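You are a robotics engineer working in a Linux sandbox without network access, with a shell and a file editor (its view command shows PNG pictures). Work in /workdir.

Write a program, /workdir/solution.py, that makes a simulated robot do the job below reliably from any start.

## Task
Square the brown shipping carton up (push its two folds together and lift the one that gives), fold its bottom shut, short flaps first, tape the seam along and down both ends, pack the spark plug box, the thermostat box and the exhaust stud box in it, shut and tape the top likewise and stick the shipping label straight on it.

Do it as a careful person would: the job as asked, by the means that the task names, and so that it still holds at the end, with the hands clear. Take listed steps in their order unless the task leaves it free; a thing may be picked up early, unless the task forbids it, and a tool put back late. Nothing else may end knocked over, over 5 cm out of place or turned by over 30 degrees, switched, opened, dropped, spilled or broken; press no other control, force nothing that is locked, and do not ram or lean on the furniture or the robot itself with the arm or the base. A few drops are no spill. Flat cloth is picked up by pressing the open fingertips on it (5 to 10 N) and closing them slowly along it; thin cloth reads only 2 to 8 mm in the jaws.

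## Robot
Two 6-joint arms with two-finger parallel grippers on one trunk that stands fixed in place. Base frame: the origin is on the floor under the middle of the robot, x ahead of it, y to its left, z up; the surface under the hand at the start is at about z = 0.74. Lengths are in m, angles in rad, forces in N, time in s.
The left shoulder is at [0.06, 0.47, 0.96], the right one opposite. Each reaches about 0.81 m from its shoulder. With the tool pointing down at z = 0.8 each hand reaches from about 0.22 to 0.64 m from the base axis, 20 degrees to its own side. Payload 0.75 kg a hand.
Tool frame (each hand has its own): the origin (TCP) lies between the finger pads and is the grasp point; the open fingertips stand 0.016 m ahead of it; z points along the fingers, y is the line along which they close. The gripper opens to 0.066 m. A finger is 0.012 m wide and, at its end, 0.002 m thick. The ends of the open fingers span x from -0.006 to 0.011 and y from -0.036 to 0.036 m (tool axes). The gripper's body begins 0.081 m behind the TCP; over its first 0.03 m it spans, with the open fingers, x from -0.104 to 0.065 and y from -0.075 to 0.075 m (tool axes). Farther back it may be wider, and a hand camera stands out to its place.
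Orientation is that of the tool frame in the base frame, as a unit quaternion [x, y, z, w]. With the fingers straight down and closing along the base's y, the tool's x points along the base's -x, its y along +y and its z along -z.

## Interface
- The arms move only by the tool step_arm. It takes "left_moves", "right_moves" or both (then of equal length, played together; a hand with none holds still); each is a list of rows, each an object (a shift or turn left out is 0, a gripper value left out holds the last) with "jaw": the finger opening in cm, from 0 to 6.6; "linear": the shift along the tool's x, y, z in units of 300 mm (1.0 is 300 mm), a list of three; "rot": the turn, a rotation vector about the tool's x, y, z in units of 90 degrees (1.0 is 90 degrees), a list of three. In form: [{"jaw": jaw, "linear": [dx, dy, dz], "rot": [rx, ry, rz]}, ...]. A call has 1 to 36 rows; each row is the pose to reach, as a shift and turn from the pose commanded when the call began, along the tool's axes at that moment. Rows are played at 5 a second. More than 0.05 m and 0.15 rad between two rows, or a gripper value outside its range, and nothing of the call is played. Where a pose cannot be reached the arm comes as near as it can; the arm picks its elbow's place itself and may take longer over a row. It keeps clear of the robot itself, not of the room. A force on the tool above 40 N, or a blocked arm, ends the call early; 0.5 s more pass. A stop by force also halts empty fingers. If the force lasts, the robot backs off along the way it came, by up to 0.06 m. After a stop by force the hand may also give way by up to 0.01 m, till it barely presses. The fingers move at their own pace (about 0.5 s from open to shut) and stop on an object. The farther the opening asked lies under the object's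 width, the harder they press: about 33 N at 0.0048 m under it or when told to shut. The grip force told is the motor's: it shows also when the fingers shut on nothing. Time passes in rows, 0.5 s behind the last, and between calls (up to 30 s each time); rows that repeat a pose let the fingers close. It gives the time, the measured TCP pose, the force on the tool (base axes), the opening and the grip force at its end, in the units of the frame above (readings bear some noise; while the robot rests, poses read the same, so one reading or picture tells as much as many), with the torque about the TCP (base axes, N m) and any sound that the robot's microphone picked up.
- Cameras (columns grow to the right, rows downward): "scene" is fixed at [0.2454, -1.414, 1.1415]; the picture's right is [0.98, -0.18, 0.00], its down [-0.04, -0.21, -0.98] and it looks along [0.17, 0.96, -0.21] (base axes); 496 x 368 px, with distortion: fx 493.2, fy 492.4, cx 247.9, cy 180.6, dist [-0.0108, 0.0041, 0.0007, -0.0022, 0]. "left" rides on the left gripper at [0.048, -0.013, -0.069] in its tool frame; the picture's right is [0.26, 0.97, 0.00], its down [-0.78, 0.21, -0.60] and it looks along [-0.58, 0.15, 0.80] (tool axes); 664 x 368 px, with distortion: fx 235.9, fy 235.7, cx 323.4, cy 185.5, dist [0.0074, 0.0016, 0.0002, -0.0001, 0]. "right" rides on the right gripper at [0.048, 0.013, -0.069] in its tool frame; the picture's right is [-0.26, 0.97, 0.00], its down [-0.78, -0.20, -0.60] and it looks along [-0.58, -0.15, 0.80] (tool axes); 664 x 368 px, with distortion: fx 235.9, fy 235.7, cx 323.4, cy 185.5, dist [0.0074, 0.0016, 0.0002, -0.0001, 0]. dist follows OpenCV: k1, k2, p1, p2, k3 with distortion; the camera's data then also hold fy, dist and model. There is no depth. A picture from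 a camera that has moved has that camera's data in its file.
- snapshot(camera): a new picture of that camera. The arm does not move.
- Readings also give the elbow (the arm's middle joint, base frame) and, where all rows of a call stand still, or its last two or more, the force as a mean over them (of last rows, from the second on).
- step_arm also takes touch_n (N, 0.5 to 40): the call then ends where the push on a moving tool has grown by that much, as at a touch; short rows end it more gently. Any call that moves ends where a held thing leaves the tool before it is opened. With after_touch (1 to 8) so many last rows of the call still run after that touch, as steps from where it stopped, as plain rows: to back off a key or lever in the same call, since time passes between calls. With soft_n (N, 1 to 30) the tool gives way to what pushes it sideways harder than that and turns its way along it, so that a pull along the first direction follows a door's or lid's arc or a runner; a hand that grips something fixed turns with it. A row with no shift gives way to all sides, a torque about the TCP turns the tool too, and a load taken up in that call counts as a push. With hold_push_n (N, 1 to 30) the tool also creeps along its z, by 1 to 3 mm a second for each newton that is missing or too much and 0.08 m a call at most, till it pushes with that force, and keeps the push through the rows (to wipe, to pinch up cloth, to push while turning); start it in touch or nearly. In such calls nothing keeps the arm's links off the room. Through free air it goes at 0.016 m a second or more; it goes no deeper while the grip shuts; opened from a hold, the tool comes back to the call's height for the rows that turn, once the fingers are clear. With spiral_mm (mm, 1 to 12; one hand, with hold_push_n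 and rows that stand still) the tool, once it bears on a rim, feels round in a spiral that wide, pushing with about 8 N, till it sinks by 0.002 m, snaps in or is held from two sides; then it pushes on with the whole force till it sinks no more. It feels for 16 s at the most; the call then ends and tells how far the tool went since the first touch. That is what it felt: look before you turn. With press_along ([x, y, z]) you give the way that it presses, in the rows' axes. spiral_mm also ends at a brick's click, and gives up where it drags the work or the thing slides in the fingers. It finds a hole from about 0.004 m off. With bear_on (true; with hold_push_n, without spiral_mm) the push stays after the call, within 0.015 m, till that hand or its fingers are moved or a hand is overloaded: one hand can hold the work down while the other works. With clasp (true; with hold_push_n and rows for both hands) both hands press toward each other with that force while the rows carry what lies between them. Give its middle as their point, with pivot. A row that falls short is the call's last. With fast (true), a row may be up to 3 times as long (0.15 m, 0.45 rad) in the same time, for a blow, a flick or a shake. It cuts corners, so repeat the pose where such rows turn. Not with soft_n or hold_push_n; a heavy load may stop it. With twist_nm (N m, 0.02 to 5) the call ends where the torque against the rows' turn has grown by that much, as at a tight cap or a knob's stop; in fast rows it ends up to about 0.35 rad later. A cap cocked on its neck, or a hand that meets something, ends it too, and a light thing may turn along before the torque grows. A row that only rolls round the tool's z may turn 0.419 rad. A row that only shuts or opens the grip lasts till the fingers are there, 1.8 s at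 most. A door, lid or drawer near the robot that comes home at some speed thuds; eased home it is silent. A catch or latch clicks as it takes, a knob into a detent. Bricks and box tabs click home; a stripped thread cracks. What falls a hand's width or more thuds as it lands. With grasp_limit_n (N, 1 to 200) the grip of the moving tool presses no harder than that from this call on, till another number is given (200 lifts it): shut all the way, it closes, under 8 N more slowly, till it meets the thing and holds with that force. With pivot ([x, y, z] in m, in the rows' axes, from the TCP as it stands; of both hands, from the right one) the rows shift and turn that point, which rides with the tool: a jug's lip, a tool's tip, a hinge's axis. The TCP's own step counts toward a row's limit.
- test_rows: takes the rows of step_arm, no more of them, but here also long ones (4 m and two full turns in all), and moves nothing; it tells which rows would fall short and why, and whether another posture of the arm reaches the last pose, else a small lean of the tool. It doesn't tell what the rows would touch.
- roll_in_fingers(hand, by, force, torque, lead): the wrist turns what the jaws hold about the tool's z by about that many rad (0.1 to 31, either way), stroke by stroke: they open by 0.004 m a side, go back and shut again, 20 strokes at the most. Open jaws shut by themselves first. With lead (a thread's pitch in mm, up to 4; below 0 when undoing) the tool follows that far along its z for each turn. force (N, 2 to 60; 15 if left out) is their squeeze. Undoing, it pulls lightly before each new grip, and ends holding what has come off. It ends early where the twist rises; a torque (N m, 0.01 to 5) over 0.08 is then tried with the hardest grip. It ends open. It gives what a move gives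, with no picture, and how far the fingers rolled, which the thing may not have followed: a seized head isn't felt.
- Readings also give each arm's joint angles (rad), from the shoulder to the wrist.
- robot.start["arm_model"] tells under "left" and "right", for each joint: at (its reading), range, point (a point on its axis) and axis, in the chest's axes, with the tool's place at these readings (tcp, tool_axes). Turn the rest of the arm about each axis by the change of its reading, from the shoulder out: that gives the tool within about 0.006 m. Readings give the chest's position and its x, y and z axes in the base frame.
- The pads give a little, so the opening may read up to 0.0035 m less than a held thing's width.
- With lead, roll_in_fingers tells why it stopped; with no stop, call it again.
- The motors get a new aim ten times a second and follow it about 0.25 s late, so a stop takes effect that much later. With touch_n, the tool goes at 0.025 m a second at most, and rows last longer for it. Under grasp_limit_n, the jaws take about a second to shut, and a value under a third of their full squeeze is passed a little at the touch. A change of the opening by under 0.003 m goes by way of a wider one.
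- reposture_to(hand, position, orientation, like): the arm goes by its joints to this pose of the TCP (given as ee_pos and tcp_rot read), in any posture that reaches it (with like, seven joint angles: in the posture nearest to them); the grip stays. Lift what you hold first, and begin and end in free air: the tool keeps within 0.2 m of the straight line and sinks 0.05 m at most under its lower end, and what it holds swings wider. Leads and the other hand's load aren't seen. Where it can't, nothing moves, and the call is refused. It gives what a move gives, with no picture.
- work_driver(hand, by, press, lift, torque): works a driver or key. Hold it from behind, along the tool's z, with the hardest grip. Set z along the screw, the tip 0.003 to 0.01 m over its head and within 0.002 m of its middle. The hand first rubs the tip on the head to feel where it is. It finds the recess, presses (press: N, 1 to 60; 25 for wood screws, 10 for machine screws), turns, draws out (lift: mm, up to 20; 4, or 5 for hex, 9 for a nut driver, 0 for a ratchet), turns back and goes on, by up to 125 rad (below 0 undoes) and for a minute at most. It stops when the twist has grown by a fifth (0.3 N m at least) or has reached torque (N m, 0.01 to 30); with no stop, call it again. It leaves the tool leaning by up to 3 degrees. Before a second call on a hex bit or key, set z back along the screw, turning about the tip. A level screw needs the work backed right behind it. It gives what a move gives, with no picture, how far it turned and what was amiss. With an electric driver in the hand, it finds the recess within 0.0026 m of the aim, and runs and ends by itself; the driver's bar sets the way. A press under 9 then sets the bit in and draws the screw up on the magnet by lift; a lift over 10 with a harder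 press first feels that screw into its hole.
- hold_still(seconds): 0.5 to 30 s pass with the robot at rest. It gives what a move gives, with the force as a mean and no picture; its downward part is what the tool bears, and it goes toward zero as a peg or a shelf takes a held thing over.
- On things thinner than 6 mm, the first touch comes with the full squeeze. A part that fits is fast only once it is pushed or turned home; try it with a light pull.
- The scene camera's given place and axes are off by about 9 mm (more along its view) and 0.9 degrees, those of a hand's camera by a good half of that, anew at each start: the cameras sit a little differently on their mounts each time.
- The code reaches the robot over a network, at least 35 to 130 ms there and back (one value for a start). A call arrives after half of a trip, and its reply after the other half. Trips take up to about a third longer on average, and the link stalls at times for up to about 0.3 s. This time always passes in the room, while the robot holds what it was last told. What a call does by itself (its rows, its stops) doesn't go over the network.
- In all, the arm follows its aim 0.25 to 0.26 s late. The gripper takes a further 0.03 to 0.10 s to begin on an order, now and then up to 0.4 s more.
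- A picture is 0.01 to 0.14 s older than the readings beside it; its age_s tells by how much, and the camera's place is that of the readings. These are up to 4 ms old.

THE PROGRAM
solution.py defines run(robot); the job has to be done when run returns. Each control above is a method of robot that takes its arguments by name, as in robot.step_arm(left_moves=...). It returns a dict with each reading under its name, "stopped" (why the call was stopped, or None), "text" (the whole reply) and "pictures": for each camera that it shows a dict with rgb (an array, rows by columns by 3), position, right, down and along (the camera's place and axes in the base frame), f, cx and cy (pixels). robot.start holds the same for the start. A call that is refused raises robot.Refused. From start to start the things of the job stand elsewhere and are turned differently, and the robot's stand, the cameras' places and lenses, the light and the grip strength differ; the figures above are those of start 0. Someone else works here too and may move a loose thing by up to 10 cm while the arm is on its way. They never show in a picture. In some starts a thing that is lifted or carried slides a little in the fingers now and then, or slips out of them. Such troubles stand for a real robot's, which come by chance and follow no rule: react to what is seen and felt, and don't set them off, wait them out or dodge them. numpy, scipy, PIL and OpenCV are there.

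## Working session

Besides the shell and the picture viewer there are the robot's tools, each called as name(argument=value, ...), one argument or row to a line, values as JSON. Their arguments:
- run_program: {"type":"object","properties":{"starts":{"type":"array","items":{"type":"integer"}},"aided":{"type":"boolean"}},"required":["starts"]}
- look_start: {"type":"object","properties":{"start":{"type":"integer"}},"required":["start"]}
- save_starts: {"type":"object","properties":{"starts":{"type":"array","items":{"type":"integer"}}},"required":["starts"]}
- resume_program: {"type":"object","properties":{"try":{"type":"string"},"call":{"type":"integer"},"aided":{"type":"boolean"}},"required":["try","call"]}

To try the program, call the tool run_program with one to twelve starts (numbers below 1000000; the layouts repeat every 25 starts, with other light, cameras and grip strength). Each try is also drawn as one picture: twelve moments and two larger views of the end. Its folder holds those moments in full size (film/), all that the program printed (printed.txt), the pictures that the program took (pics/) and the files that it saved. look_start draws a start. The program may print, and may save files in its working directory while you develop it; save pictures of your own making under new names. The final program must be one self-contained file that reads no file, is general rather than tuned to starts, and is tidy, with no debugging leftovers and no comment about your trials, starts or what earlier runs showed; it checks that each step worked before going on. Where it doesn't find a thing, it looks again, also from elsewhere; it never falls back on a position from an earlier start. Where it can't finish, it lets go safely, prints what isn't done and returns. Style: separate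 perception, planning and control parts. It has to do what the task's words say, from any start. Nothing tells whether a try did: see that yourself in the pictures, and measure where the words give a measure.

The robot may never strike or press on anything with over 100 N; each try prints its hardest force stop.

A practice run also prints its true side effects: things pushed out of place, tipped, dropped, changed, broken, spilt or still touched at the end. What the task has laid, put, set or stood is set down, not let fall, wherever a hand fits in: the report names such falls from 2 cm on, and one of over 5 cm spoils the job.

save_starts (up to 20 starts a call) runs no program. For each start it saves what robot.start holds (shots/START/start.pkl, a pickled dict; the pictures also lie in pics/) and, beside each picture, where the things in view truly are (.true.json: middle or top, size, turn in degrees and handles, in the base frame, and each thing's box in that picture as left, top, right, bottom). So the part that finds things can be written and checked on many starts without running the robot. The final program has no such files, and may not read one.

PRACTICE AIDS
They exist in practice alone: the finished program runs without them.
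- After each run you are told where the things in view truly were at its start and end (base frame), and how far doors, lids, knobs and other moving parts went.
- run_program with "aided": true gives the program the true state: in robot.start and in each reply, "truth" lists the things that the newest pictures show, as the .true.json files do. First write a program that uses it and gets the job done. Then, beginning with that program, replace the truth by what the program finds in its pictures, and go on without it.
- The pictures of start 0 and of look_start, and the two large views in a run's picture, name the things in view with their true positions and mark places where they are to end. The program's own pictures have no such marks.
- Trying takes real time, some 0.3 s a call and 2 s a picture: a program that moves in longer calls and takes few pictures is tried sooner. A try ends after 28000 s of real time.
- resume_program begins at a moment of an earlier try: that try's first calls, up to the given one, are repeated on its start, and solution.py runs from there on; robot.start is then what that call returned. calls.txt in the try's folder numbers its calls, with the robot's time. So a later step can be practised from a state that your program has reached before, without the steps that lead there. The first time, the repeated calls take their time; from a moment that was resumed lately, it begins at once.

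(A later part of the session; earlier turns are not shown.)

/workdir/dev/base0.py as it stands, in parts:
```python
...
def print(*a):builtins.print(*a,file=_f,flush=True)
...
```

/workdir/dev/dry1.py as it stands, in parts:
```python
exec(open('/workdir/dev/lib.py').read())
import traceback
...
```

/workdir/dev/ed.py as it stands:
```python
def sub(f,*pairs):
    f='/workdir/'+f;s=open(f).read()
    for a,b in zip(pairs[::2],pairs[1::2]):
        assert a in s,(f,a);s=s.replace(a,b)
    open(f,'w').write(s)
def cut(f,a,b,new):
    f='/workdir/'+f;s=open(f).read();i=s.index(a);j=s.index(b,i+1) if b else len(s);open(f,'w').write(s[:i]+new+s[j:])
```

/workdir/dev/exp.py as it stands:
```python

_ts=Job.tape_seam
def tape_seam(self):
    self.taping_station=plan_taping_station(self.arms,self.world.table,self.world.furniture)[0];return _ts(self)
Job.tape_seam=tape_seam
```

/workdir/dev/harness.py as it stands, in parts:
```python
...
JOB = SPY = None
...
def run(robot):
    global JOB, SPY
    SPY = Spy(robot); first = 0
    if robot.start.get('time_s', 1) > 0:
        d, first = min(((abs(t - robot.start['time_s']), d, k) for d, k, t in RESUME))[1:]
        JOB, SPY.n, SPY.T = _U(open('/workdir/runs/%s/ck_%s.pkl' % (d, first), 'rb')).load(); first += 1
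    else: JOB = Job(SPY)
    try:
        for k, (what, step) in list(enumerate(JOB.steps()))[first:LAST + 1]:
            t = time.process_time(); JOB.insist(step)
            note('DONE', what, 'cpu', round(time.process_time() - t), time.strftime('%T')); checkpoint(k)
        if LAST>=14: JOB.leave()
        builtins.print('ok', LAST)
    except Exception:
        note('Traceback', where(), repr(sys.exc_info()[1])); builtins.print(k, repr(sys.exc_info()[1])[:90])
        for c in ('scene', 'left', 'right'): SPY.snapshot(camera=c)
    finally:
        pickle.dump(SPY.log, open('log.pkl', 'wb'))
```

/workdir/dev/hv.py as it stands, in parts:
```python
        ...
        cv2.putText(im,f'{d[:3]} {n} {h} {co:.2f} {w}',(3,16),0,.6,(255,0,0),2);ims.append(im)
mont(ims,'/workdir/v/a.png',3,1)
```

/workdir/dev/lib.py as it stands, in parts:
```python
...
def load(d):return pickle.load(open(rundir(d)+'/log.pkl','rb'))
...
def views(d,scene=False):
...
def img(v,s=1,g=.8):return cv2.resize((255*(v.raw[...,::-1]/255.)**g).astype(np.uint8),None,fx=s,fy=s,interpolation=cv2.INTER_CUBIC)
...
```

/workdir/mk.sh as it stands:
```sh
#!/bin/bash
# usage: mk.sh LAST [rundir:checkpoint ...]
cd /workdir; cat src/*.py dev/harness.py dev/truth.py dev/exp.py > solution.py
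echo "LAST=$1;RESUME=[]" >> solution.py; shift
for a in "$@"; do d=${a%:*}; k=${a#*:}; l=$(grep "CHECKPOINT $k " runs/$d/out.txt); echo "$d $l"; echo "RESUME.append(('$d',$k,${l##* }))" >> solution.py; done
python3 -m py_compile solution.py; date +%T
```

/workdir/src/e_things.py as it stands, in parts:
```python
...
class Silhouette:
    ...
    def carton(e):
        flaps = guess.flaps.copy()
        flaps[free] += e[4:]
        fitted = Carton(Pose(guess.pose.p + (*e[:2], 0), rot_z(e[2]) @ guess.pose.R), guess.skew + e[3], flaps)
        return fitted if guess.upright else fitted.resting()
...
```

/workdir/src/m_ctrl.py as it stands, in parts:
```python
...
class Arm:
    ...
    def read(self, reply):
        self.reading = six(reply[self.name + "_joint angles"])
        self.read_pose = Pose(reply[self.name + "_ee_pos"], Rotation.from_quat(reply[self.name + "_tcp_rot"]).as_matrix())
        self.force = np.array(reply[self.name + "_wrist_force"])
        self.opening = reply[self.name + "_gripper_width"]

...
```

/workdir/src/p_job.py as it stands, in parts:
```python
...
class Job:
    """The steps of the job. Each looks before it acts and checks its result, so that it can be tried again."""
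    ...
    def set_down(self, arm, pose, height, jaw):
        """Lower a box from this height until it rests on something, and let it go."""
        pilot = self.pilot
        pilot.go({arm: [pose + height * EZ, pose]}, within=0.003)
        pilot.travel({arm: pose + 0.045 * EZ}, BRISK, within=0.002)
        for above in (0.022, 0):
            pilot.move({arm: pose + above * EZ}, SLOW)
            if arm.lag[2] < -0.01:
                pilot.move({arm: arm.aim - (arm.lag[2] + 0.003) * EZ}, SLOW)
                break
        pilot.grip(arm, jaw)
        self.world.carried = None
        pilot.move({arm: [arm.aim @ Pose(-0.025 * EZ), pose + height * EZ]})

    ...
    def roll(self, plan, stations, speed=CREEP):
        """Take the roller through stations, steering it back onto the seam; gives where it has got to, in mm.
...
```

resume_program(
  try="050_start19",
  call=350,
  aided=true,
)

```text
start 19: the program ran to its end; ended at 799 s after 99 calls; force stops 5, the hardest at 40 N; side effects: none; picture: runs/052_start19/film.png
truly, at the start (base frame, m): brown shipping carton middle [0.379, -0.134, 0.742], turned -104.0 degrees; spark plug box middle [0.556, -0.027, 0.76], turned 11.0 degrees; brown shipping carton inside top [0.335, -0.123, 0.818], turned -104.0 degrees; thermostat box middle [0.326, 0.219, 0.76], turned -18.0 degrees; exhaust stud box middle [0.3, 0.05, 0.755], turned -148.0 degrees; shipping label middle [0.546, 0.151, 0.815], turned -79.0 degrees; brown shipping carton left bottom flap middle [0.305, -0.079, 0.748], turned to 0.0 degrees (shut 90.0, open 0.0); brown shipping carton front bottom flap middle [0.292, -0.112, 0.742], turned to 0.0 degrees (shut 90.0, open 0.0); brown shipping carton left wall middle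 [0.387, -0.1, 0.748], turned to 2.0 degrees (shut 90.0, open 0.0); brown shipping carton back bottom flap middle [0.256, -0.258, 0.751], turned to 0.0 degrees (shut 90.0, open 0.0); brown shipping carton back wall middle [0.342, -0.279, 0.751], turned to 178.0 degrees (shut 90.0, open 0.0); brown shipping carton right bottom flap middle [0.251, -0.293, 0.744], turned to -0.0 degrees (shut 90.0, open 0.0); brown shipping carton left top flap middle [0.47, -0.121, 0.748], turned to 0.0 degrees (shut 90.0, open 0.0); brown shipping carton front top flap middle [0.465, -0.156, 0.742], turned to 0.0 degrees (shut 90.0, open 0.0); brown shipping carton right wall middle [0.333, -0.314, 0.744], turned to 2.0 degrees (shut 90.0, open 0.0); brown shipping carton back top flap middle [0.428, -0.301, 0.751], turned to 0.0 degrees (shut 90.0, open 0.0)
truly, at the end (base frame, m): brown shipping carton middle [0.458, 0.043, 0.792], turned -68.0 degrees; spark plug box middle [0.355, 0.004, 0.767], turned 23.0 degrees; brown shipping carton inside top [0.387, 0.015, 0.748], turned -68.0 degrees; thermostat box middle [0.407, 0.047, 0.766], turned -68.0 degrees; exhaust stud box middle [0.429, -0.011, 0.762], turned -69.0 degrees; shipping label middle [0.546, 0.151, 0.815], turned -79.0 degrees; brown shipping carton front top flap middle [0.454, 0.042, 0.881], turned to 5.9 degrees (shut 90.0, open 0.0); brown shipping carton back top flap middle [0.319, -0.012, 0.881], turned to 6.2 degrees (shut 90.0, open 0.0); brown shipping carton left top flap middle [0.359, 0.084, 0.844], turned to 82.6 degrees (shut 90.0, open 0.0); brown shipping carton right top flap middle [0.414, -0.054, 0.844], turned to 82.7 degrees (shut 90.0, open 0.0); brown shipping carton back wall middle [0.315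, -0.013, 0.792], turned to 90.1 degrees (shut 90.0, open 0.0); brown shipping carton left wall middle [0.345, 0.119, 0.792], turned to 89.9 degrees (shut 90.0, open 0.0); brown shipping carton front bottom flap middle [0.423, 0.029, 0.742], turned to 90.0 degrees (shut 90.0, open 0.0); brown shipping carton right wall middle [0.428, -0.089, 0.792], turned to 89.9 degrees (shut 90.0, open 0.0); brown shipping carton back bottom flap middle [0.351, 0.001, 0.742], turned to 90.0 degrees (shut 90.0, open 0.0); label feeder middle [0.579, 0.157, 0.777], turned -79.0 degrees
truly, parts that move: brown shipping carton left bottom flap turns from 90 (shut) to 0 (open) degrees: 0 at the start, 0 to 89.8 on the way, 89.7 at the end; brown shipping carton front bottom flap turns from 90 (shut) to 0 (open) degrees: 0 at the start, 0 to 90 on the way, 90 at the end; brown shipping carton left wall turns from 90 (shut) to 0 (open) degrees: 2 at the start, 2 to 89.9 on the way, 89.9 at the end; brown shipping carton back bottom flap turns from 90 (shut) to 0 (open) degrees: 0 at the start, 0 to 90 on the way, 90 at the end; brown shipping carton back wall turns from 90 (shut) to 0 (open) degrees: 178 at the start, 90.1 to 178 on the way, 90.1 at the end; brown shipping carton right bottom flap turns from 90 (shut) to 0 (open) degrees: -0 at the start, -0 to 89.8 on the way, 89.7 at the end; brown shipping carton left top flap turns from 90 (shut) to 0 (open) degrees: 0 at the start, 0 to 151 on the way, 82.6 at the end; brown shipping carton front top flap turns from 90 (shut) to 0 (open) degrees: 0 at the start, -50.7 to 26.1 on the way, 5.9 at the end
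12 Blocked('stopped in row 8 (right hand): the force on the tool passed its limit at 40 N (th
```

```bash
cd /workdir; cat runs/052*/out.txt | cut -c1-200
```

```text
[358 654s] swing 90 (381,-1,792 -67) t0 sk90 fl -53,85,-51,84 l lag 1,2,-3 F -10,10,4 r lag 5,-7,-7 F -5,0,7
[361 658s] swing 158 (381,-1,792 -67) t0 sk90 fl -53,151,-51,151 l lag 1,9,-10 F -4,2,11 r lag 11,-10,-4 F -11,-5,6
[362 662s] swing 70 (382,-1,792 -67) t0 sk90 fl -53,83,-51,83 l lag 1,0,-1 F 8,-13,-3 r lag 4,-1,4 F 16,14,-4
[366 666s] carton (382,-1,792 -67) t0 sk90 fl -53,83,-51,83 err 0,-1,-0.3 sk 0 fl 0,7,-3,7 mm 0.027
[366 666s] DONE fold the short flaps of the top cpu 1 04:01:01
[367 668s] CHECKPOINT 11 668.5
[374 679s] swing 0 (383,1,792 -67) t0 sk90 fl -6,83,-1,83 l lag -4,-3,1 F 19,-9,-4 r lag 5,-1,0 F -8,-15,-1
[375 681s] !! stopped in row 8 (right hand) the force on the tool passed its limit at 40 N (the readings are from after the stop); the commanded pose is n
[375 681s] TROUBLE Blocked('stopped in row 8 (right hand): the force on the tool passed its limit at 40 N (th play:2099<move:2103<swing_flaps:2636<fold_long_flaps:2662
[380 687s] carton (394,13,792 -69) t0 sk90 fl 6,83,6,83 err 2,-2,-0.0 sk 0 fl -3,7,0,7 mm 0.026
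[386 700s] swing 0 (394,13,792 -69) t0 sk90 fl 6,83,6,83 l lag 2,1,1 F 18,-10,-4 r lag 2,0,1 F -4,-12,0
[387 702s] !! stopped in row 8 (right hand) the force on the tool passed its limit at 40 N (the readings are from after the stop); the commanded pose is n
[387 702s] TROUBLE Blocked('stopped in row 8 (right hand): the force on the tool passed its limit at 40 N (th play:2099<move:2103<swing_flaps:2636<fold_long_flaps:2662
[392 708s] carton (404,26,792 -69) t0 sk90 fl 6,83,6,83 err 1,-2,-0.1 sk 0 fl -2,7,1,7 mm 0.019
[399 721s] clasped -0.0033 (405,25,792 -69) t0 sk90 fl 6,83,6,83 l lag 1,-3,0 F -12,15,11 r lag -3,5,-1 F -14,-13,7
[400 723s] borne (377,1,792 -67) t0 sk90 fl 6,83,6,83 l lag 0,-3,3 F 6,3,-10 r lag -5,6,3 F 21,4,-11
[404 729s] carton (376,1,792 -67) t0 sk90 fl 6,83,6,83 err 1,-1,0.1 sk 0 fl -2,7,1,7 mm 0.023
[411 738s] swing 0 (376,1,792 -67) t0 sk90 fl 6,83,6,83 l lag 1,2,2 F 16,-11,-5 r lag 0,1,1 F -6,-14,-1
[412 741s] !! stopped in row 8 (right hand) the force on the tool passed its limit at 40 N (the readings are from after the stop); the commanded pose is n
[412 741s] TROUBLE Blocked('stopped in row 8 (right hand): the force on the tool passed its limit at 40 N (th play:2099<move:2103<swing_flaps:2636<fold_long_flaps:2662
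[417 747s] carton (387,15,792 -68) t0 sk90 fl 6,83,6,83 err 2,-2,-0.1 sk 0 fl -2,7,1,7 mm 0.026
[422 758s] swing 0 (387,15,792 -68) t0 sk90 fl 6,83,6,83 l lag 3,1,7 F 16,-10,-4 r lag 0,-1,0 F -6,-15,-1
[423 760s] !! stopped in row 8 (right hand) the force on the tool passed its limit at 40 N (the readings are from after the stop); the commanded pose is n
[423 760s] TROUBLE Blocked('stopped in row 8 (right hand): the force on the tool passed its limit at 40 N (th play:2099<move:2103<swing_flaps:2636<fold_long_flaps:2662
[428 766s] carton (398,30,792 -68) t0 sk90 fl 6,83,6,83 err 1,-2,0.0 sk 0 fl -2,7,2,7 mm 0.019
[433 778s] clasped -0.0037 (400,30,792 -68) t0 sk90 fl 6,83,6,83 l lag 1,-3,0 F -15,17,14 r lag -4,5,0 F -13,-15,8
[434 780s] borne (377,3,792 -67) t0 sk90 fl 6,83,6,83 l lag -1,-5,4 F 6,3,-8 r lag -4,5,4 F 20,3,-9
[438 786s] carton (376,2,792 -68) t0 sk90 fl 6,83,6,83 err 2,-1,-0.0 sk 0 fl -2,7,1,7 mm 0.022
[443 794s] swing 0 (376,2,792 -68) t0 sk90 fl 6,83,6,83 l lag 3,3,6 F 17,-10,-4 r lag 0,-1,-1 F -5,-14,-1
[444 796s] !! stopped in row 8 (right hand) the force on the tool passed its limit at 40 N (the readings are from after the stop); the commanded pose is n
[444 796s] TROUBLE Blocked('stopped in row 8 (right hand): the force on the tool passed its limit at 40 N (th play:2099<move:2103<swing_flaps:2636<fold_long_flaps:2662
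[446 799s] Traceback play:2099<move:2103<swing_flaps:2636<fold_long_flaps:2662<insist:2416 Blocked('stopped in row 8 (right hand): the force on the tool passed its limit at 40 N (the readings are from
```

```bash
cd /workdir && export OMP_NUM_THREADS=1 && sed -i "s#f='/workdir/'+f;#f='/workdir/'+(f if '/' in f else 'src/'+f+'.py');#" dev/ed.py && python3 /tmp/e.py && ./mk.sh 14 050_start19:10 && grep -c CREASING_TIME solution.py
```

```text
050_start19 [350 640s] CHECKPOINT 10 640.0
04:05:10
3
```

resume_program(
  try="050_start19",
  call=350,
  aided=true,
)

```text
start 19: the program ran to its end; ended at 672 s after 21 calls; force stops 0; side effects: none; picture: runs/053_start19/film.png
truly, at the start (base frame, m): brown shipping carton middle [0.379, -0.134, 0.742], turned -104.0 degrees; spark plug box middle [0.556, -0.027, 0.76], turned 11.0 degrees; brown shipping carton inside top [0.335, -0.123, 0.818], turned -104.0 degrees; thermostat box middle [0.326, 0.219, 0.76], turned -18.0 degrees; exhaust stud box middle [0.3, 0.05, 0.755], turned -148.0 degrees; shipping label middle [0.546, 0.151, 0.815], turned -79.0 degrees; brown shipping carton left bottom flap middle [0.305, -0.079, 0.748], turned to 0.0 degrees (shut 90.0, open 0.0); brown shipping carton front bottom flap middle [0.292, -0.112, 0.742], turned to 0.0 degrees (shut 90.0, open 0.0); brown shipping carton left wall middle [0.387, -0.1, 0.748], turned to 2.0 degrees (shut 90.0, open 0.0); brown shipping carton back bottom flap middle [0.256, -0.258, 0.751], turned to 0.0 degrees (shut 90.0, open 0.0); brown shipping carton back wall middle [0.342, -0.279, 0.751], turned to 178.0 degrees (shut 90.0, open 0.0); brown shipping carton right bottom flap middle [0.251, -0.293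, 0.744], turned to -0.0 degrees (shut 90.0, open 0.0); brown shipping carton left top flap middle [0.47, -0.121, 0.748], turned to 0.0 degrees (shut 90.0, open 0.0); brown shipping carton front top flap middle [0.465, -0.156, 0.742], turned to 0.0 degrees (shut 90.0, open 0.0); brown shipping carton right wall middle [0.333, -0.314, 0.744], turned to 2.0 degrees (shut 90.0, open 0.0); brown shipping carton back top flap middle [0.428, -0.301, 0.751], turned to 0.0 degrees (shut 90.0, open 0.0)
truly, at the end (base frame, m): brown shipping carton middle [0.452, 0.029, 0.792], turned -67.0 degrees; spark plug box middle [0.35, -0.013, 0.767], turned 25.0 degrees; thermostat box middle [0.402, 0.031, 0.766], turned -66.0 degrees; exhaust stud box middle [0.424, -0.027, 0.762], turned -68.0 degrees; shipping label middle [0.546, 0.151, 0.815], turned -79.0 degrees; brown shipping carton back top flap middle [0.283, -0.043, 0.866], turned to -52.9 degrees (shut 90.0, open 0.0); brown shipping carton left top flap middle [0.353, 0.067, 0.84], turned to 88.9 degrees (shut 90.0, open 0.0); brown shipping carton left wall middle [0.338, 0.102, 0.792], turned to 89.8 degrees (shut 90.0, open 0.0); brown shipping carton right top flap middle [0.41, -0.069, 0.841], turned to 87.4 degrees (shut 90.0, open 0.0); brown shipping carton back wall middle [0.311, -0.031, 0.792], turned to 90.2 degrees (shut 90.0, open 0.0); brown shipping carton right wall middle [0.425, -0.104, 0.792], turned to 89.8 degrees (shut 90.0, open 0.0); brown shipping carton left bottom flap middle [0.353, 0.067, 0.745], turned to 89.7 degrees (shut 90.0, open 0.0); brown shipping carton front top flap middle [0.48, 0.04, 0.867], turned to -50.6 degrees (shut 90.0, open 0.0); brown shipping carton back bottom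 flap middle [0.346, -0.016, 0.742], turned to 90.0 degrees (shut 90.0, open 0.0); brown shipping carton right bottom flap middle [0.41, -0.069, 0.745], turned to 89.7 degrees (shut 90.0, open 0.0); label feeder middle [0.579, 0.157, 0.777], turned -79.0 degrees
truly, parts that move: brown shipping carton left bottom flap turns from 90 (shut) to 0 (open) degrees: 0 at the start, 0 to 89.8 on the way, 89.7 at the end; brown shipping carton front bottom flap turns from 90 (shut) to 0 (open) degrees: 0 at the start, 0 to 0 on the way, 0 at the end; brown shipping carton left wall turns from 90 (shut) to 0 (open) degrees: 2 at the start, 2 to 89.8 on the way, 89.8 at the end; brown shipping carton back bottom flap turns from 90 (shut) to 0 (open) degrees: 0 at the start, 0 to 90 on the way, 90 at the end; brown shipping carton back wall turns from 90 (shut) to 0 (open) degrees: 178 at the start, 90.2 to 178 on the way, 90.2 at the end; brown shipping carton right bottom flap turns from 90 (shut) to 0 (open) degrees: -0 at the start, -0 to 89.8 on the way, 89.7 at the end; brown shipping carton left top flap turns from 90 (shut) to 0 (open) degrees: 0 at the start, 0 to 151.1 on the way, 88.9 at the end; brown shipping carton front top flap turns from 90 (shut) to 0 (open) degrees: 0 at the start, -50.7 to 0 on the way, -50.6 at the end
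12 AttributeError("'Job' object has no attribute 'jammed'")
```

```bash
cd /workdir; cat runs/053*/out.txt | cut -c1-200
```

```text
[358 654s] swing 90 (381,-1,792 -67) t0 sk90 fl -53,84,-51,84 l lag 0,3,-6 F -6,6,7 r lag 5,-8,-7 F -4,1,8
[361 658s] swing 158 (381,-1,792 -67) t0 sk90 fl -53,148,-51,151 l lag 3,8,-9 F -5,0,13 r lag 11,-11,-4 F -10,-2,-4
[363 665s] swing 70 (381,-1,792 -67) t0 sk90 fl -53,87,-51,89 l lag 1,1,0 F 9,-13,-3 r lag 4,0,5 F 8,7,-7
[367 670s] carton (381,-1,792 -67) t0 sk90 fl -53,87,-51,89 err 0,-2,-0.5 sk 0 fl -2,3,-4,1 mm 0.034
[367 670s] DONE fold the short flaps of the top cpu 1 04:06:21
[368 672s] CHECKPOINT 11 671.9
[368 672s] Traceback fold_long_flaps:2665<insist:2421 AttributeError("'Job' object has no attribute 'jammed'")
```

```bash
cd /workdir && export OMP_NUM_THREADS=1 && cat > /tmp/e.py <<'E'
exec(open('/workdir/dev/ed.py').read())
sub('p_job','CREASING_TIME = 3.0','CREASING_TIME = 6.0')
sub('dev/harness.py',"; first += 1\n","; first += 1\n        J=Job(types.SimpleNamespace(start=pickle.load(open('/workdir/shots/0/start.pkl','rb'))))\n        for a,b in((JOB,J),(JOB.pilot,J.pilot),(JOB.lookout,J.lookout),(JOB.world,J.world),*zip(JOB.arms,J.arms)):[vars(a).setdefault(k,v) for k,v in vars(b).items()]\n")
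E
python3 /tmp/e.py && ./mk.sh 14 050_start19:10
```

```text
050_start19 [350 640s] CHECKPOINT 10 640.0
04:07:06
```

resume_program(
  try="050_start19",
  call=350,
  aided=true,
)

```text
start 19: the program ran to its end; ended at 958 s after 148 calls; force stops 0; side effects: none; picture: runs/054_start19/film.png
truly, at the start (base frame, m): brown shipping carton middle [0.379, -0.134, 0.742], turned -104.0 degrees; spark plug box middle [0.556, -0.027, 0.76], turned 11.0 degrees; brown shipping carton inside top [0.335, -0.123, 0.818], turned -104.0 degrees; thermostat box middle [0.326, 0.219, 0.76], turned -18.0 degrees; exhaust stud box middle [0.3, 0.05, 0.755], turned -148.0 degrees; shipping label middle [0.546, 0.151, 0.815], turned -79.0 degrees; brown shipping carton left bottom flap middle [0.305, -0.079, 0.748], turned to 0.0 degrees (shut 90.0, open 0.0); brown shipping carton front bottom flap middle [0.292, -0.112, 0.742], turned to 0.0 degrees (shut 90.0, open 0.0); brown shipping carton left wall middle [0.387, -0.1, 0.748], turned to 2.0 degrees (shut 90.0, open 0.0); brown shipping carton back bottom flap middle [0.256, -0.258, 0.751], turned to 0.0 degrees (shut 90.0, open 0.0); brown shipping carton back wall middle [0.342, -0.279, 0.751], turned to 178.0 degrees (shut 90.0, open 0.0); brown shipping carton right bottom flap middle [0.251, -0.293, 0.744], turned to -0.0 degrees (shut 90.0, open 0.0); brown shipping carton left top flap middle [0.47, -0.121, 0.748], turned to 0.0 degrees (shut 90.0, open 0.0); brown shipping carton front top flap middle [0.465, -0.156, 0.742], turned to 0.0 degrees (shut 90.0, open 0.0); brown shipping carton right wall middle [0.333, -0.314, 0.744], turned to 2.0 degrees (shut 90.0, open 0.0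); brown shipping carton back top flap middle [0.428, -0.301, 0.751], turned to 0.0 degrees (shut 90.0, open 0.0)
truly, at the end (base frame, m): brown shipping carton middle [0.426, -0.129, 0.792], turned -59.0 degrees; shipping label middle [0.387, -0.137, 0.845], turned -149.0 degrees; brown shipping carton right top flap middle [0.398, -0.232, 0.839], turned to 90.7 degrees (shut 90.0, open 0.0); brown shipping carton back top flap middle [0.327, -0.189, 0.843], turned to 90.0 degrees (shut 90.0, open 0.0); brown shipping carton right wall middle [0.418, -0.265, 0.792], turned to 89.7 degrees (shut 90.0, open 0.0); red tape gun middle [0.412, -0.537, 0.769], turned 9.0 degrees; brown shipping carton back wall middle [0.295, -0.208, 0.792], turned to 90.3 degrees (shut 90.0, open 0.0); brown shipping carton front top flap middle [0.393, -0.148, 0.843], turned to 90.4 degrees (shut 90.0, open 0.0); brown shipping carton back bottom flap middle [0.327, -0.189, 0.742], turned to 90.0 degrees (shut 90.0, open 0.0); brown shipping carton front bottom flap middle [0.393, -0.148, 0.742], turned to 90.0 degrees (shut 90.0, open 0.0); leaflet middle [0.702, -0.314, 0.873], turned -90.0 degrees
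truly, parts that move: brown shipping carton left bottom flap turns from 90 (shut) to 0 (open) degrees: 0 at the start, 0 to 89.8 on the way, 89.7 at the end; brown shipping carton front bottom flap turns from 90 (shut) to 0 (open) degrees: 0 at the start, 0 to 90 on the way, 90 at the end; brown shipping carton left wall turns from 90 (shut) to 0 (open) degrees: 2 at the start, 2 to 89.8 on the way, 89.7 at the end; brown shipping carton back bottom flap turns from 90 (shut) to 0 (open) degrees: 0 at the start, 0 to 90 on the way, 90 at the end; brown shipping carton back wall turns from 90 (shut) to 0 (open) degrees: 178 at the start, 90.2 to 178 on the way, 90.3 at the end; brown shipping carton right bottom flap turns from 90 (shut) to 0 (open) degrees: -0 at the start, -0 to 89.8 on the way, 89.7 at the end; brown shipping carton left top flap turns from 90 (shut) to 0 (open) degrees: 0 at the start, 0 to 151.1 on the way, 90.8 at the end; brown shipping carton front top flap turns from 90 (shut) to 0 (open) degrees: 0 at the start, -50.7 to 90.4 on the way, 90.4 at the end
ok 14
```

```bash
cd /workdir; cat runs/054*/out.txt | cut -c1-200
```

```text
[358 654s] swing 90 (382,-1,792 -67) t0 sk90 fl -53,85,-51,83 l lag -1,1,-3 F 0,1,-4 r lag 7,-7,-3 F -15,-8,4
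[361 658s] swing 158 (382,-1,792 -67) t0 sk90 fl -53,147,-51,151 l lag 3,9,-7 F 7,-15,-3 r lag 11,-8,-2 F -10,-2,4
[363 668s] swing 70 (382,1,792 -67) t0 sk90 fl -53,90,-51,90 l lag 2,0,1 F 9,-12,-4 r lag 4,0,4 F 16,14,-4
[367 673s] carton (382,1,792 -67) t0 sk90 fl -53,90,-51,90 err 0,-1,-0.5 sk 0 fl -1,-1,-3,0 mm 0.029
[367 673s] DONE fold the short flaps of the top cpu 1 04:08:16
[368 675s] CHECKPOINT 11 675.0
[375 685s] swing 0 (382,2,792 -67) t0 sk90 fl -5,90,-3,90 l lag -5,-3,-3 F 19,-9,-3 r lag 5,0,2 F -7,-15,-1
[376 688s] swing 100 (382,2,792 -67) t0 sk90 fl 90,90,85,90 l lag -4,0,-9 F 3,1,7 r lag 4,-3,-4 F -7,-6,9
[378 697s] swing 40 (382,2,792 -67) t0 sk90 fl 47,90,45,90 l lag 1,0,1 F -11,9,2 r lag -1,0,0 F 8,15,-4
[382 702s] carton (382,2,792 -67) t0 sk90 fl 47,90,45,90 err 1,-1,0.3 sk 0 fl 1,-1,5,0 mm 0.039
[382 702s] DONE fold the long flaps of the top cpu 1 04:09:01
[383 703s] CHECKPOINT 12 703.4
[392 715s] clasped -0.0038 (384,1,792 -66) t0 sk90 fl 47,90,45,90 l lag 1,-3,0 F -12,18,14 r lag -5,6,-3 F -9,-12,7
[393 720s] borne (361,-170,792 -59) t0 sk90 fl 47,90,45,90 l lag 2,-2,2 F -8,20,10 r lag -3,6,0 F 14,-4,-12
[399 728s] carton (360,-171,792 -59) t0 sk90 fl 47,90,45,90 err 0,0,-0.0 sk 1 fl 2,0,2,0 mm 0.029
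[401 732s] gun err -1,-2,-0.3
[416 760s] held gun true -1,-3,-5 seen -1,0,-11
[422 769s] holding (360,-170,792 -59) t0 sk90 fl 90,90,90,90 l lag -3,11,-38 F -3,5,20 r lag -1,0,-4 F 3,5,-6
[424 773s] roll 101,-54,12 K 0,1,-2 true 124,-2,-54 read 123,2,-56 lean 16,0 F 8,3,-10 fl 90,90
[425 778s] roll 101,-3,16 K -1,1,-2 true 117,-1,2 read 112,6,1 lean 20,0 F 5,2,-8 fl 90,90
[425 778s] heard rip, rip, rip (360,-170,792 -59) t0 sk90 fl 90,90,90,90 l lag -3,11,-38 F -3,4,19 r lag -2,4,-4 F 4,-4,-8
[426 780s] roll 109,14,18 K -1,1,-2 true 108,-1,12 read 110,3,12 lean 18,0 F 2,4,-12 fl 90,90
[427 781s] roll 102,21,18 K -1,1,-2 true 102,1,19 read 102,3,19 lean 18,1 F 2,4,-13 fl 90,90
[428 783s] roll 88,16,18 K -1,1,-2 true 88,2,15 read 88,5,14 lean 18,1 F 5,-9,-4 fl 90,90
[429 785s] roll 83,-5,17 K -1,1,-2 true 87,4,8 read 89,11,6 lean 18,1 F -2,0,9 fl 90,90
[430 789s] roll 10,-6,16 K -1,1,-2 true 18,4,8 read 19,12,7 lean 18,1 F 7,-8,6 fl 90,90
[434 800s] steady (360,-170,792 -59) t0 sk90 fl 90,91,90,91 l lag -8,9,-43 F -6,8,22 r lag -4,0,-12 F -2,-5,8
[435 803s] roll -40,-6,28 K -1,1,-2 true -31,-1,7 read -30,8,5 lean 30,0 F 10,-6,5 fl 90,90
[436 806s] roll -90,-6,45 K -1,1,-2 true -78,-1,8 read -80,7,4 lean 49,0 F 13,-8,4 fl 90,90
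[437 808s] roll -118,-6,50 K -1,1,-2 true -107,0,7 read -109,6,3 lean 54,1 F 16,-8,5 fl 90,90
[438 810s] roll -133,0,53 K -1,1,-2 true -132,-6,-6 read -130,1,-8 lean 53,-1 F 18,-10,-3 fl 90,90
[439 813s] roll -122,-10,59 K -1,1,-2 true -126,-2,-16 read -124,3,-18 lean 59,0 F 15,-8,-2 fl 90,90
[440 815s] roll -106,-16,64 K -1,1,-2 true -127,-3,-34 read -115,6,-25 lean 58,0 F -7,1,1 fl 90,90
[441 817s] roll -106,-28,64 K -1,1,-2 true -126,-4,-47 read -115,5,-38 lean 58,0 F 5,-6,1 fl 90,90
[442 818s] !! heard snap, rip
[442 818s] roll -106,-40,64 K -1,1,-2 true -126,-3,-57 read -115,6,-48 lean 58,0 F 10,-10,1 fl 90,90
[443 819s] roll -106,-50,64 K -1,1,-2 true -126,-2,-66 read -114,7,-58 lean 58,0 F 2,-5,1 fl 90,90
[444 822s] roll -106,-46,58 K -1,1,-2 true -127,-3,-55 read -114,6,-47 lean 51,-1 F -22,10,-11 fl 90,90
[445 824s] roll -106,-50,50 K -1,1,-2 true -125,-2,-55 read -113,6,-50 lean 44,0 F -20,10,-11 fl 90,90
[446 827s] !! heard snap
[446 827s] roll -106,-53,42 K -1,1,-2 true -130,-3,-55 read -115,6,-50 lean 36,0 F -20,9,-8 fl 90,90
[447 830s] roll -160,-50,42 K -1,1,-2 true -170,-3,-61 read -156,5,-57 lean 38,-1 F 17,-9,-4 fl 90,90
[453 857s] gun down [0.004 0 0.004] (361,-171,792 -59) t0 sk90 fl 90,91,90,91 l lag 1,1,-1 F 8,-1,0 r lag -4,0,-3 F -8,2,7
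[457 865s] gun err -4,-4,-0.5
[460 869s] carton (360,-171,792 -59) t0 sk90 fl 90,91,90,91 err 0,-1,-0.7 sk 0 fl 0,-1,0,-1 mm 0.023
[463 872s] TAPE 1.0 [0.074 0.074]
[463 872s] DONE tape the seam of the top cpu 5 04:14:16
[464 873s] CHECKPOINT 13 873.4
[466 876s] label (546,151,815 11) tilt 0 err -1,2,-2.1
[478 913s] label (391,-151,911 -58) tilt 33 err 1,-2,-0.8
[481 918s] laid (361,-170,792 -59) t0 sk90 fl 90,91,90,91 l lag 0,0,-1 F 2,-5,5 r lag -2,0,2 F -8,-3,0
[487 931s] dabbed (360,-169,792 -59) t0 sk90 fl 90,91,90,91 l lag 0,-2,3 F 0,0,4 r lag -1,0,-4 F 3,-1,11
[493 947s] dabbed (360,-169,792 -59) t0 sk90 fl 90,91,90,91 l lag -1,-1,-1 F 4,-7,-5 r lag 0,0,-3 F -2,-4,10
[496 953s] label (387,-137,845 -59) tilt 0 err 2,-4,0.2 on carton -13,39,-1 0
[496 953s] DONE stick the label on cpu 2 04:16:19
[497 954s] CHECKPOINT 14 954.0
```

View /workdir/runs/054_start19/film.png

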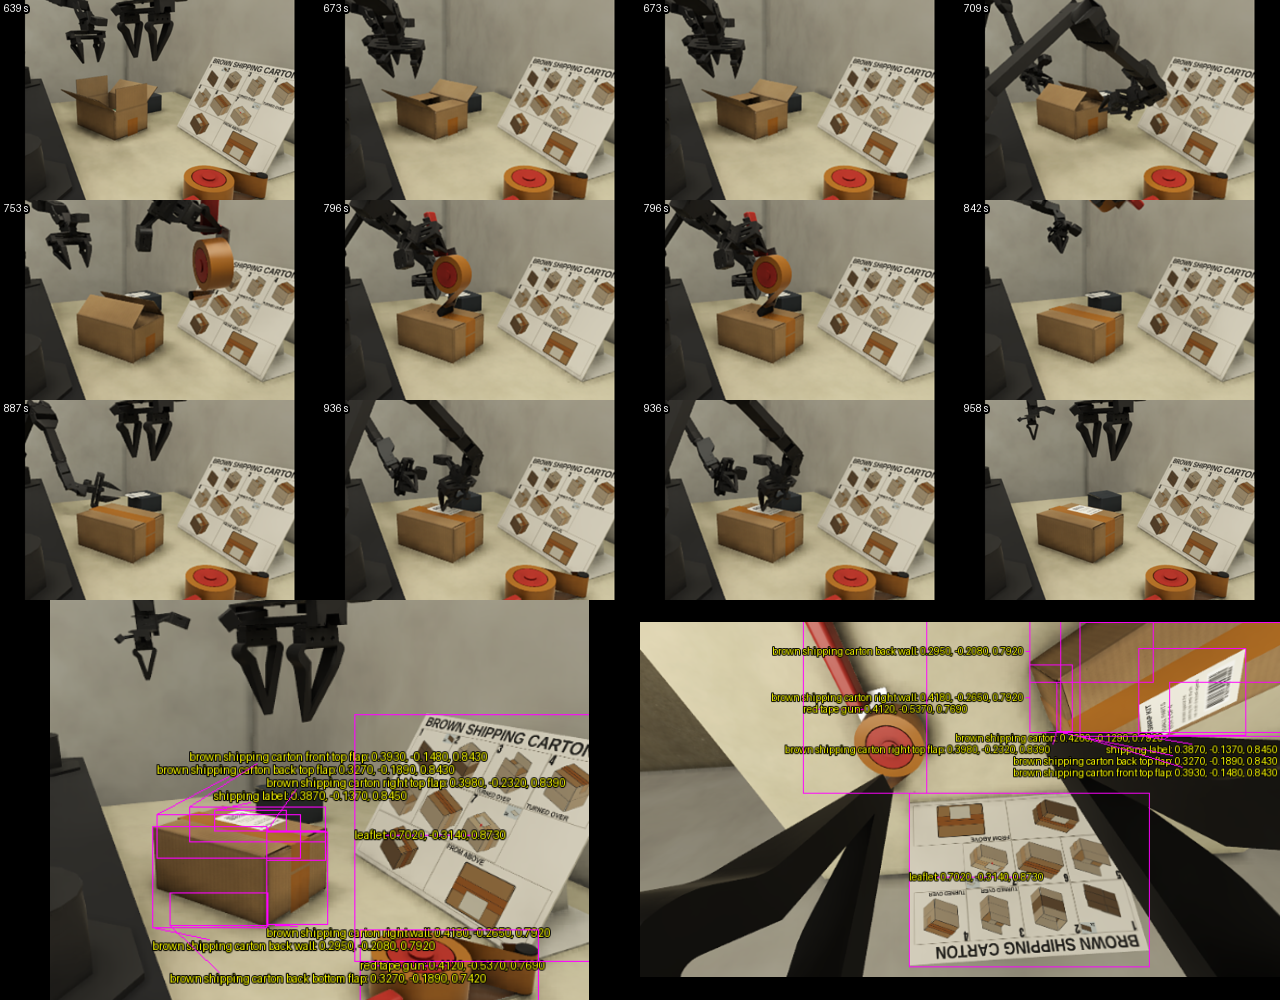

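```bash
cd /workdir && export OMP_NUM_THREADS=1 && cat mont.py; cat > /tmp/a.py <<'E'
exec(open('/workdir/dev/lib.py').read())
V=views('054_start19');print([(v.n,v.chain.name) for v in V])
ims=[img(v) for v in V if v.n in(462,463,478,496)]
cv2.imwrite('/workdir/v/a.png',np.vstack([np.hstack(ims[:2]),np.hstack(ims[2:])]))
for e in load('054_start19'):
    if e['n'] in(441,442,443,446):print(e['r'].get('heard'), e['r']['text'][:300].replace('\n',' | '))
E
python3 /tmp/a.py; ls runs/054_start19; tail -5 runs/054_start19/printed.txt | cut -c1-600
```

```text
import sys,cv2,numpy as np
def mont(files,out,cols=3,scale=1.0,crop=None,label=True):
    ims=[]
    for f in files:
        im=cv2.imread(f) if isinstance(f,str) else f
        if crop: im=im[crop[1]:crop[3],crop[0]:crop[2]]
        im=cv2.resize(im,None,fx=scale,fy=scale,interpolation=cv2.INTER_CUBIC if scale>1 else cv2.INTER_AREA)
        if label and isinstance(f,str): cv2.putText(im,f[-34:],(3,12),cv2.FONT_HERSHEY_SIMPLEX,0.4,(0,0,255),1)
        ims.append(im)
    h=max(i.shape[0] for i in ims);w=max(i.shape[1] for i in ims)
    rows=(len(ims)+cols-1)//cols
    M=np.zeros((rows*h,cols*w,3),np.uint8)
    for k,i in enumerate(ims): M[k//cols*h:k//cols*h+i.shape[0],k%cols*w:k%cols*w+i.shape[1]]=i
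    cv2.imwrite(out,M)
if __name__=='__main__':
    mont(sys.argv[4:],sys.argv[1],int(sys.argv[2]),float(sys.argv[3]))
[(352, 'left'), (366, 'left'), (367, 'right'), (370, 'left'), (381, 'left'), (382, 'right'), (387, 'left'), (398, 'left'), (399, 'right'), (401, 'right'), (403, 'right'), (416, 'left'), (419, 'left'), (457, 'right'), (459, 'left'), (460, 'right'), (462, 'left'), (463, 'right'), (466, 'left'), (478, 'right'), (479, 'right'), (496, 'right')]
rip time_s: 816.7 | left_ee_pos: [0.3776, -0.0802, 0.854] | left_tcp_rot: [-0.52, 0.674, -0.342, -0.398] | left_wrist_force: [-2.3, 3.4, 22.9] | left_torque: [-0.1, -0.02, -0.22] | left_gripper_width: 0.0018 | left_grasp_force: 0.1 | left_joint angles: [0.815, 0.86, 0.0, 1.299, 1.449, 0.827, 1.126] | left_elbow: [0.242
snap, rip time_s: 818.3 | left_ee_pos: [0.3776, -0.0803, 0.854] | left_tcp_rot: [-0.52, 0.674, -0.342, -0.398] | left_wrist_force: [-3.0, 3.5, 23.3] | left_torque: [-0.11, -0.03, -0.28] | left_gripper_width: 0.0018 | left_grasp_force: 0.0 | left_joint angles: [0.815, 0.86, 0.0, 1.299, 1.45, 0.827, 1.126] | left_elbow: [0.243
None time_s: 819.3 | left_ee_pos: [0.3777, -0.0803, 0.854] | left_tcp_rot: [-0.52, 0.674, -0.342, -0.398] | left_wrist_force: [-1.7, 2.5, 22.0] | left_torque: [-0.13, -0.03, -0.29] | left_gripper_width: 0.0018 | left_grasp_force: 0.1 | left_joint angles: [0.815, 0.86, 0.0, 1.299, 1.45, 0.827, 1.126] | left_elbow: [0.242
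snap time_s: 827.3 | left_ee_pos: [0.3778, -0.0808, 0.8541] | left_tcp_rot: [-0.519, 0.674, -0.344, -0.397] | left_wrist_force: [-1.3, 3.5, 22.3] | left_torque: [-0.11, -0.04, -0.2] | left_gripper_width: 0.0018 | left_grasp_force: 0.1 | left_joint angles: [0.815, 0.862, 0.0, 1.297, 1.452, 0.827, 1.121] | left_elbow: [0.
calls.txt
ck_11.pkl
ck_12.pkl
ck_13.pkl
ck_14.pkl
film
film.png
log.pkl
out.txt
pics
printed.txt
solution.py
ok 14
```

View /workdir/v/a.png

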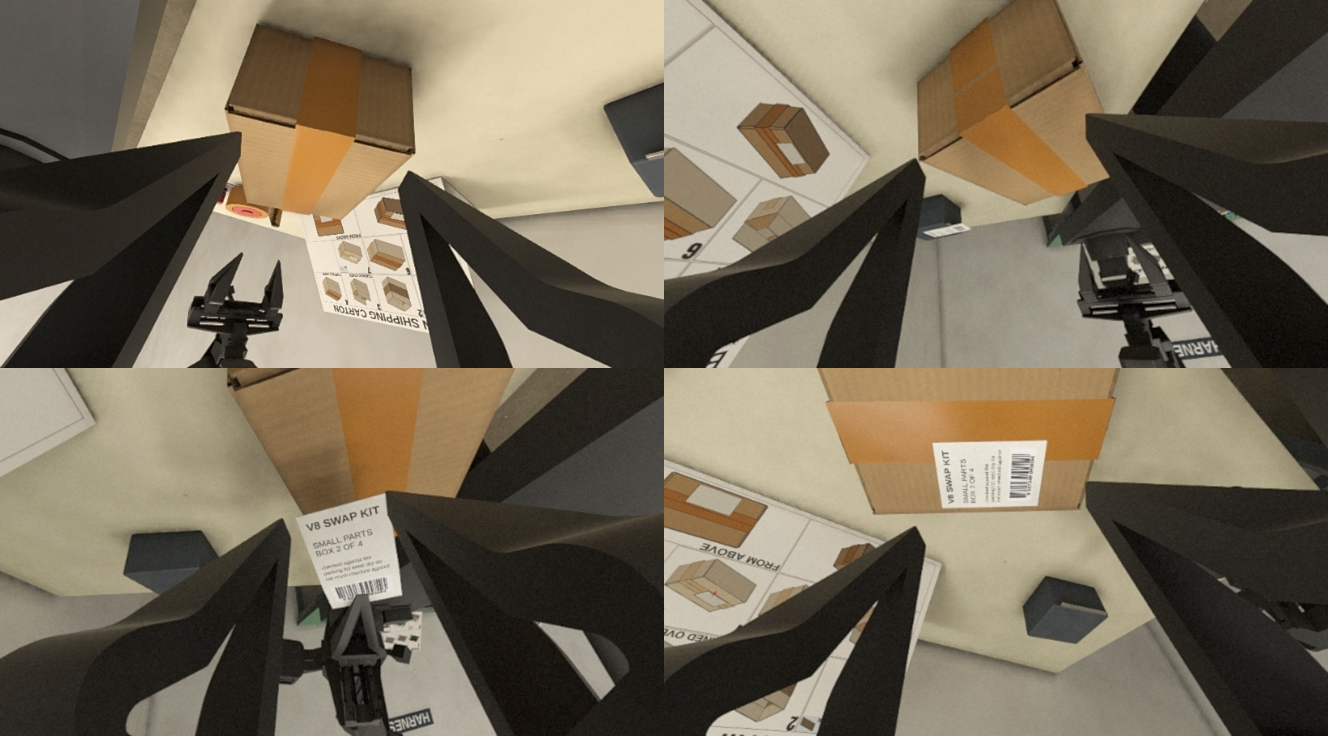

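```bash
cd /workdir && export OMP_NUM_THREADS=1 && cat > /tmp/e.py <<'E'
exec(open('/workdir/dev/ed.py').read())
sub('p_job','''        pilot = self.pilot
        self.roll(plan, plan.CUT)
        if "snap" not in pilot.heard:
            self.roll(plan, plan.CUT_HARDER)
''','''        """Lean the gun back onto its blade until the tape is heard to snap, and take both hands off the carton."""
        pilot = self.pilot
        for stations in (plan.CUT, plan.CUT_HARDER) * 2:
            self.roll(plan, stations)
            if pilot.heard.rfind("snap") > pilot.heard.rfind("rip"):
                break
''')
E
python3 /tmp/e.py && : > dev/exp.py && ./mk.sh 14
```

```text
04:17:27
```

run_program(
  starts=[26,28],
  aided=true,
)

```text
start 26: the program ran to its end; ended at 1263 s after 627 calls; force stops 2, the hardest at 45 N; side effects: none; picture: runs/055_start26/film.png
truly, at the start (base frame, m): brown shipping carton middle [0.467, -0.113, 0.742], turned -109.0 degrees; spark plug box middle [0.414, 0.088, 0.76], turned 157.0 degrees; brown shipping carton inside top [0.425, -0.098, 0.818], turned -109.0 degrees; thermostat box middle [0.311, 0.183, 0.76], turned 69.0 degrees; exhaust stud box middle [0.436, 0.202, 0.755], turned 131.0 degrees; shipping label middle [0.533, 0.13, 0.815], turned -90.0 degrees; brown shipping carton back bottom flap middle [0.334, -0.225, 0.751], turned to 0.0 degrees (shut 90.0, open 0.0); brown shipping carton front bottom flap middle [0.383, -0.084, 0.742], turned to 0.0 degrees (shut 90.0, open 0.0); brown shipping carton left bottom flap middle [0.398, -0.052, 0.748], turned to 0.0 degrees (shut 90.0, open 0.0); brown shipping carton back wall middle [0.418, -0.254, 0.751], turned to 178.0 degrees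 (shut 90.0, open 0.0); brown shipping carton left wall middle [0.478, -0.079, 0.748], turned to 2.0 degrees (shut 90.0, open 0.0); label feeder middle [0.566, 0.13, 0.777], turned -90.0 degrees; brown shipping carton back top flap middle [0.502, -0.283, 0.751], turned to 0.0 degrees (shut 90.0, open 0.0); brown shipping carton front top flap middle [0.551, -0.142, 0.742], turned to 0.0 degrees (shut 90.0, open 0.0); brown shipping carton left top flap middle [0.558, -0.107, 0.748], turned to 0.0 degrees (shut 90.0, open 0.0)
truly, at the end (base frame, m): brown shipping carton middle [0.425, -0.131, 0.792], turned -59.0 degrees; shipping label middle [0.329, -0.192, 0.845], turned -150.0 degrees; brown shipping carton right top flap middle [0.397, -0.237, 0.839], turned to 90.6 degrees (shut 90.0, open 0.0); brown shipping carton back top flap middle [0.329, -0.195, 0.843], turned to 89.9 degrees (shut 90.0, open 0.0); brown shipping carton right wall middle [0.418, -0.269, 0.792], turned to 87.5 degrees (shut 90.0, open 0.0); red tape gun middle [0.426, -0.542, 0.769], turned 10.0 degrees; brown shipping carton back wall middle [0.296, -0.215, 0.792], turned to 92.5 degrees (shut 90.0, open 0.0); brown shipping carton front top flap middle [0.392, -0.15, 0.843], turned to 90.2 degrees (shut 90.0, open 0.0); brown shipping carton left top flap middle [0.324, -0.109, 0.839], turned to 89.9 degrees (shut 90.0, open 0.0); brown shipping carton left wall middle [0.303, -0.077, 0.792], turned to 87.5 degrees (shut 90.0, open 0.0)
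truly, parts that move: brown shipping carton back bottom flap turns from 90 (shut) to 0 (open) degrees: 0 at the start, -14.6 to 90.4 on the way, 90 at the end; brown shipping carton front bottom flap turns from 90 (shut) to 0 (open) degrees: 0 at the start, -1.6 to 90.4 on the way, 90 at the end; brown shipping carton left bottom flap turns from 90 (shut) to 0 (open) degrees: 0 at the start, 0 to 151.8 on the way, 89.7 at the end; brown shipping carton back wall turns from 90 (shut) to 0 (open) degrees: 178 at the start, 45.2 to 178 on the way, 92.5 at the end; brown shipping carton left wall turns from 90 (shut) to 0 (open) degrees: 2 at the start, 2 to 134.8 on the way, 87.5 at the end; brown shipping carton back top flap turns from 90 (shut) to 0 (open) degrees: 0 at the start, -100.7 to 90.3 on the way, 89.9 at the end; brown shipping carton front top flap turns from 90 (shut) to 0 (open) degrees: 0 at the start, -101.5 to 90.4 on the way, 90.2 at the end; brown shipping carton left top flap turns from 90 (shut) to 0 (open) degrees: 0 at the start, -0.9 to 152.1 on the way, 89.9 at the end
ok 14

start 28: the program ran to its end; ended at 1050 s after 535 calls; force stops 0; side effects: none; picture: runs/055_start28/film.png
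truly, at the start (base frame, m): spark plug box middle [0.475, 0.067, 0.76], turned 149.0 degrees; brown shipping carton inside top [0.431, -0.168, 0.818], turned -99.0 degrees; thermostat box middle [0.372, 0.205, 0.76], turned 140.0 degrees; exhaust stud box middle [0.585, 0.048, 0.755], turned -68.0 degrees; shipping label middle [0.678, 0.128, 0.815], turned -90.0 degrees; brown shipping carton front bottom flap middle [0.388, -0.161, 0.742], turned to 0.0 degrees (shut 90.0, open 0.0); brown shipping carton left bottom flap middle [0.397, -0.127, 0.748], turned to 0.0 degrees (shut 90.0, open 0.0); brown shipping carton back bottom flap middle [0.363, -0.309, 0.751], turned to 0.0 degrees (shut 90.0, open 0.0); brown shipping carton left wall middle [0.481, -0.141, 0.748], turned to 2.0 degrees (shut 90.0, open 0.0); brown shipping carton back wall middle [0.451, -0.323, 0.751], turned to 178.0 degrees (shut 90.0, open 0.0); brown shipping carton right bottom flap middle [0.361, -0.344, 0.744], turned to -0.0 degrees (shut 90.0, open 0.0); brown shipping carton right wall middle [0.445, -0.358, 0.744], turned to 2.0 degrees (shut 90.0, open 0.0); brown shipping carton left top flap middle [0.565, -0.154, 0.748], turned to 0.0 degrees (shut 90.0, open 0.0); brown shipping carton front top flap middle [0.563, -0.19, 0.742], turned to 0.0 degrees (shut 90.0, open 0.0); brown shipping carton back top flap middle [0.539, -0.338, 0.751], turned to 0.0 degrees (shut 90.0, open 0.0); brown shipping carton right top flap middle [0.529, -0.372, 0.744], turned to -0.0 degrees (shut 90.0, open 0.0)
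truly, at the end (base frame, m): brown shipping carton middle [0.466, -0.146, 0.792], turned -63.0 degrees; shipping label middle [0.425, -0.158, 0.845], turned -154.0 degrees; brown shipping carton right top flap middle [0.431, -0.251, 0.839], turned to 90.7 degrees (shut 90.0, open 0.0); brown shipping carton back top flap middle [0.366, -0.204, 0.843], turned to 90.0 degrees (shut 90.0, open 0.0); brown shipping carton right wall middle [0.45, -0.284, 0.792], turned to 87.4 degrees (shut 90.0, open 0.0); brown shipping carton back wall middle [0.332, -0.222, 0.792], turned to 92.6 degrees (shut 90.0, open 0.0); brown shipping carton front top flap middle [0.432, -0.164, 0.843], turned to 90.3 degrees (shut 90.0, open 0.0); red tape gun middle [0.515, -0.542, 0.769], turned 10.0 degrees; brown shipping carton left top flap middle [0.367, -0.118, 0.839], turned to 90.0 degrees (shut 90.0, open 0.0); brown shipping carton back bottom flap middle [0.366, -0.204, 0.742], turned to 90.0 degrees (shut 90.0, open 0.0); brown shipping carton left wall middle [0.349, -0.084, 0.792], turned to 87.4 degrees (shut 90.0, open 0.0)
truly, parts that move: brown shipping carton front bottom flap turns from 90 (shut) to 0 (open) degrees: 0 at the start, -1.5 to 90.3 on the way, 90 at the end; brown shipping carton left bottom flap turns from 90 (shut) to 0 (open) degrees: 0 at the start, 0 to 150.8 on the way, 89.7 at the end; brown shipping carton back bottom flap turns from 90 (shut) to 0 (open) degrees: 0 at the start, -10.5 to 90.3 on the way, 90 at the end; brown shipping carton left wall turns from 90 (shut) to 0 (open) degrees: 2 at the start, 2 to 133.5 on the way, 87.4 at the end; brown shipping carton back wall turns from 90 (shut) to 0 (open) degrees: 178 at the start, 46.5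 to 178 on the way, 92.6 at the end; brown shipping carton right bottom flap turns from 90 (shut) to 0 (open) degrees: -0 at the start, -0 to 150.5 on the way, 89.7 at the end; brown shipping carton right wall turns from 90 (shut) to 0 (open) degrees: 2 at the start, 2 to 133.5 on the way, 87.4 at the end; brown shipping carton left top flap turns from 90 (shut) to 0 (open) degrees: 0 at the start, 0 to 148.5 on the way, 90 at the end
ok 14
```

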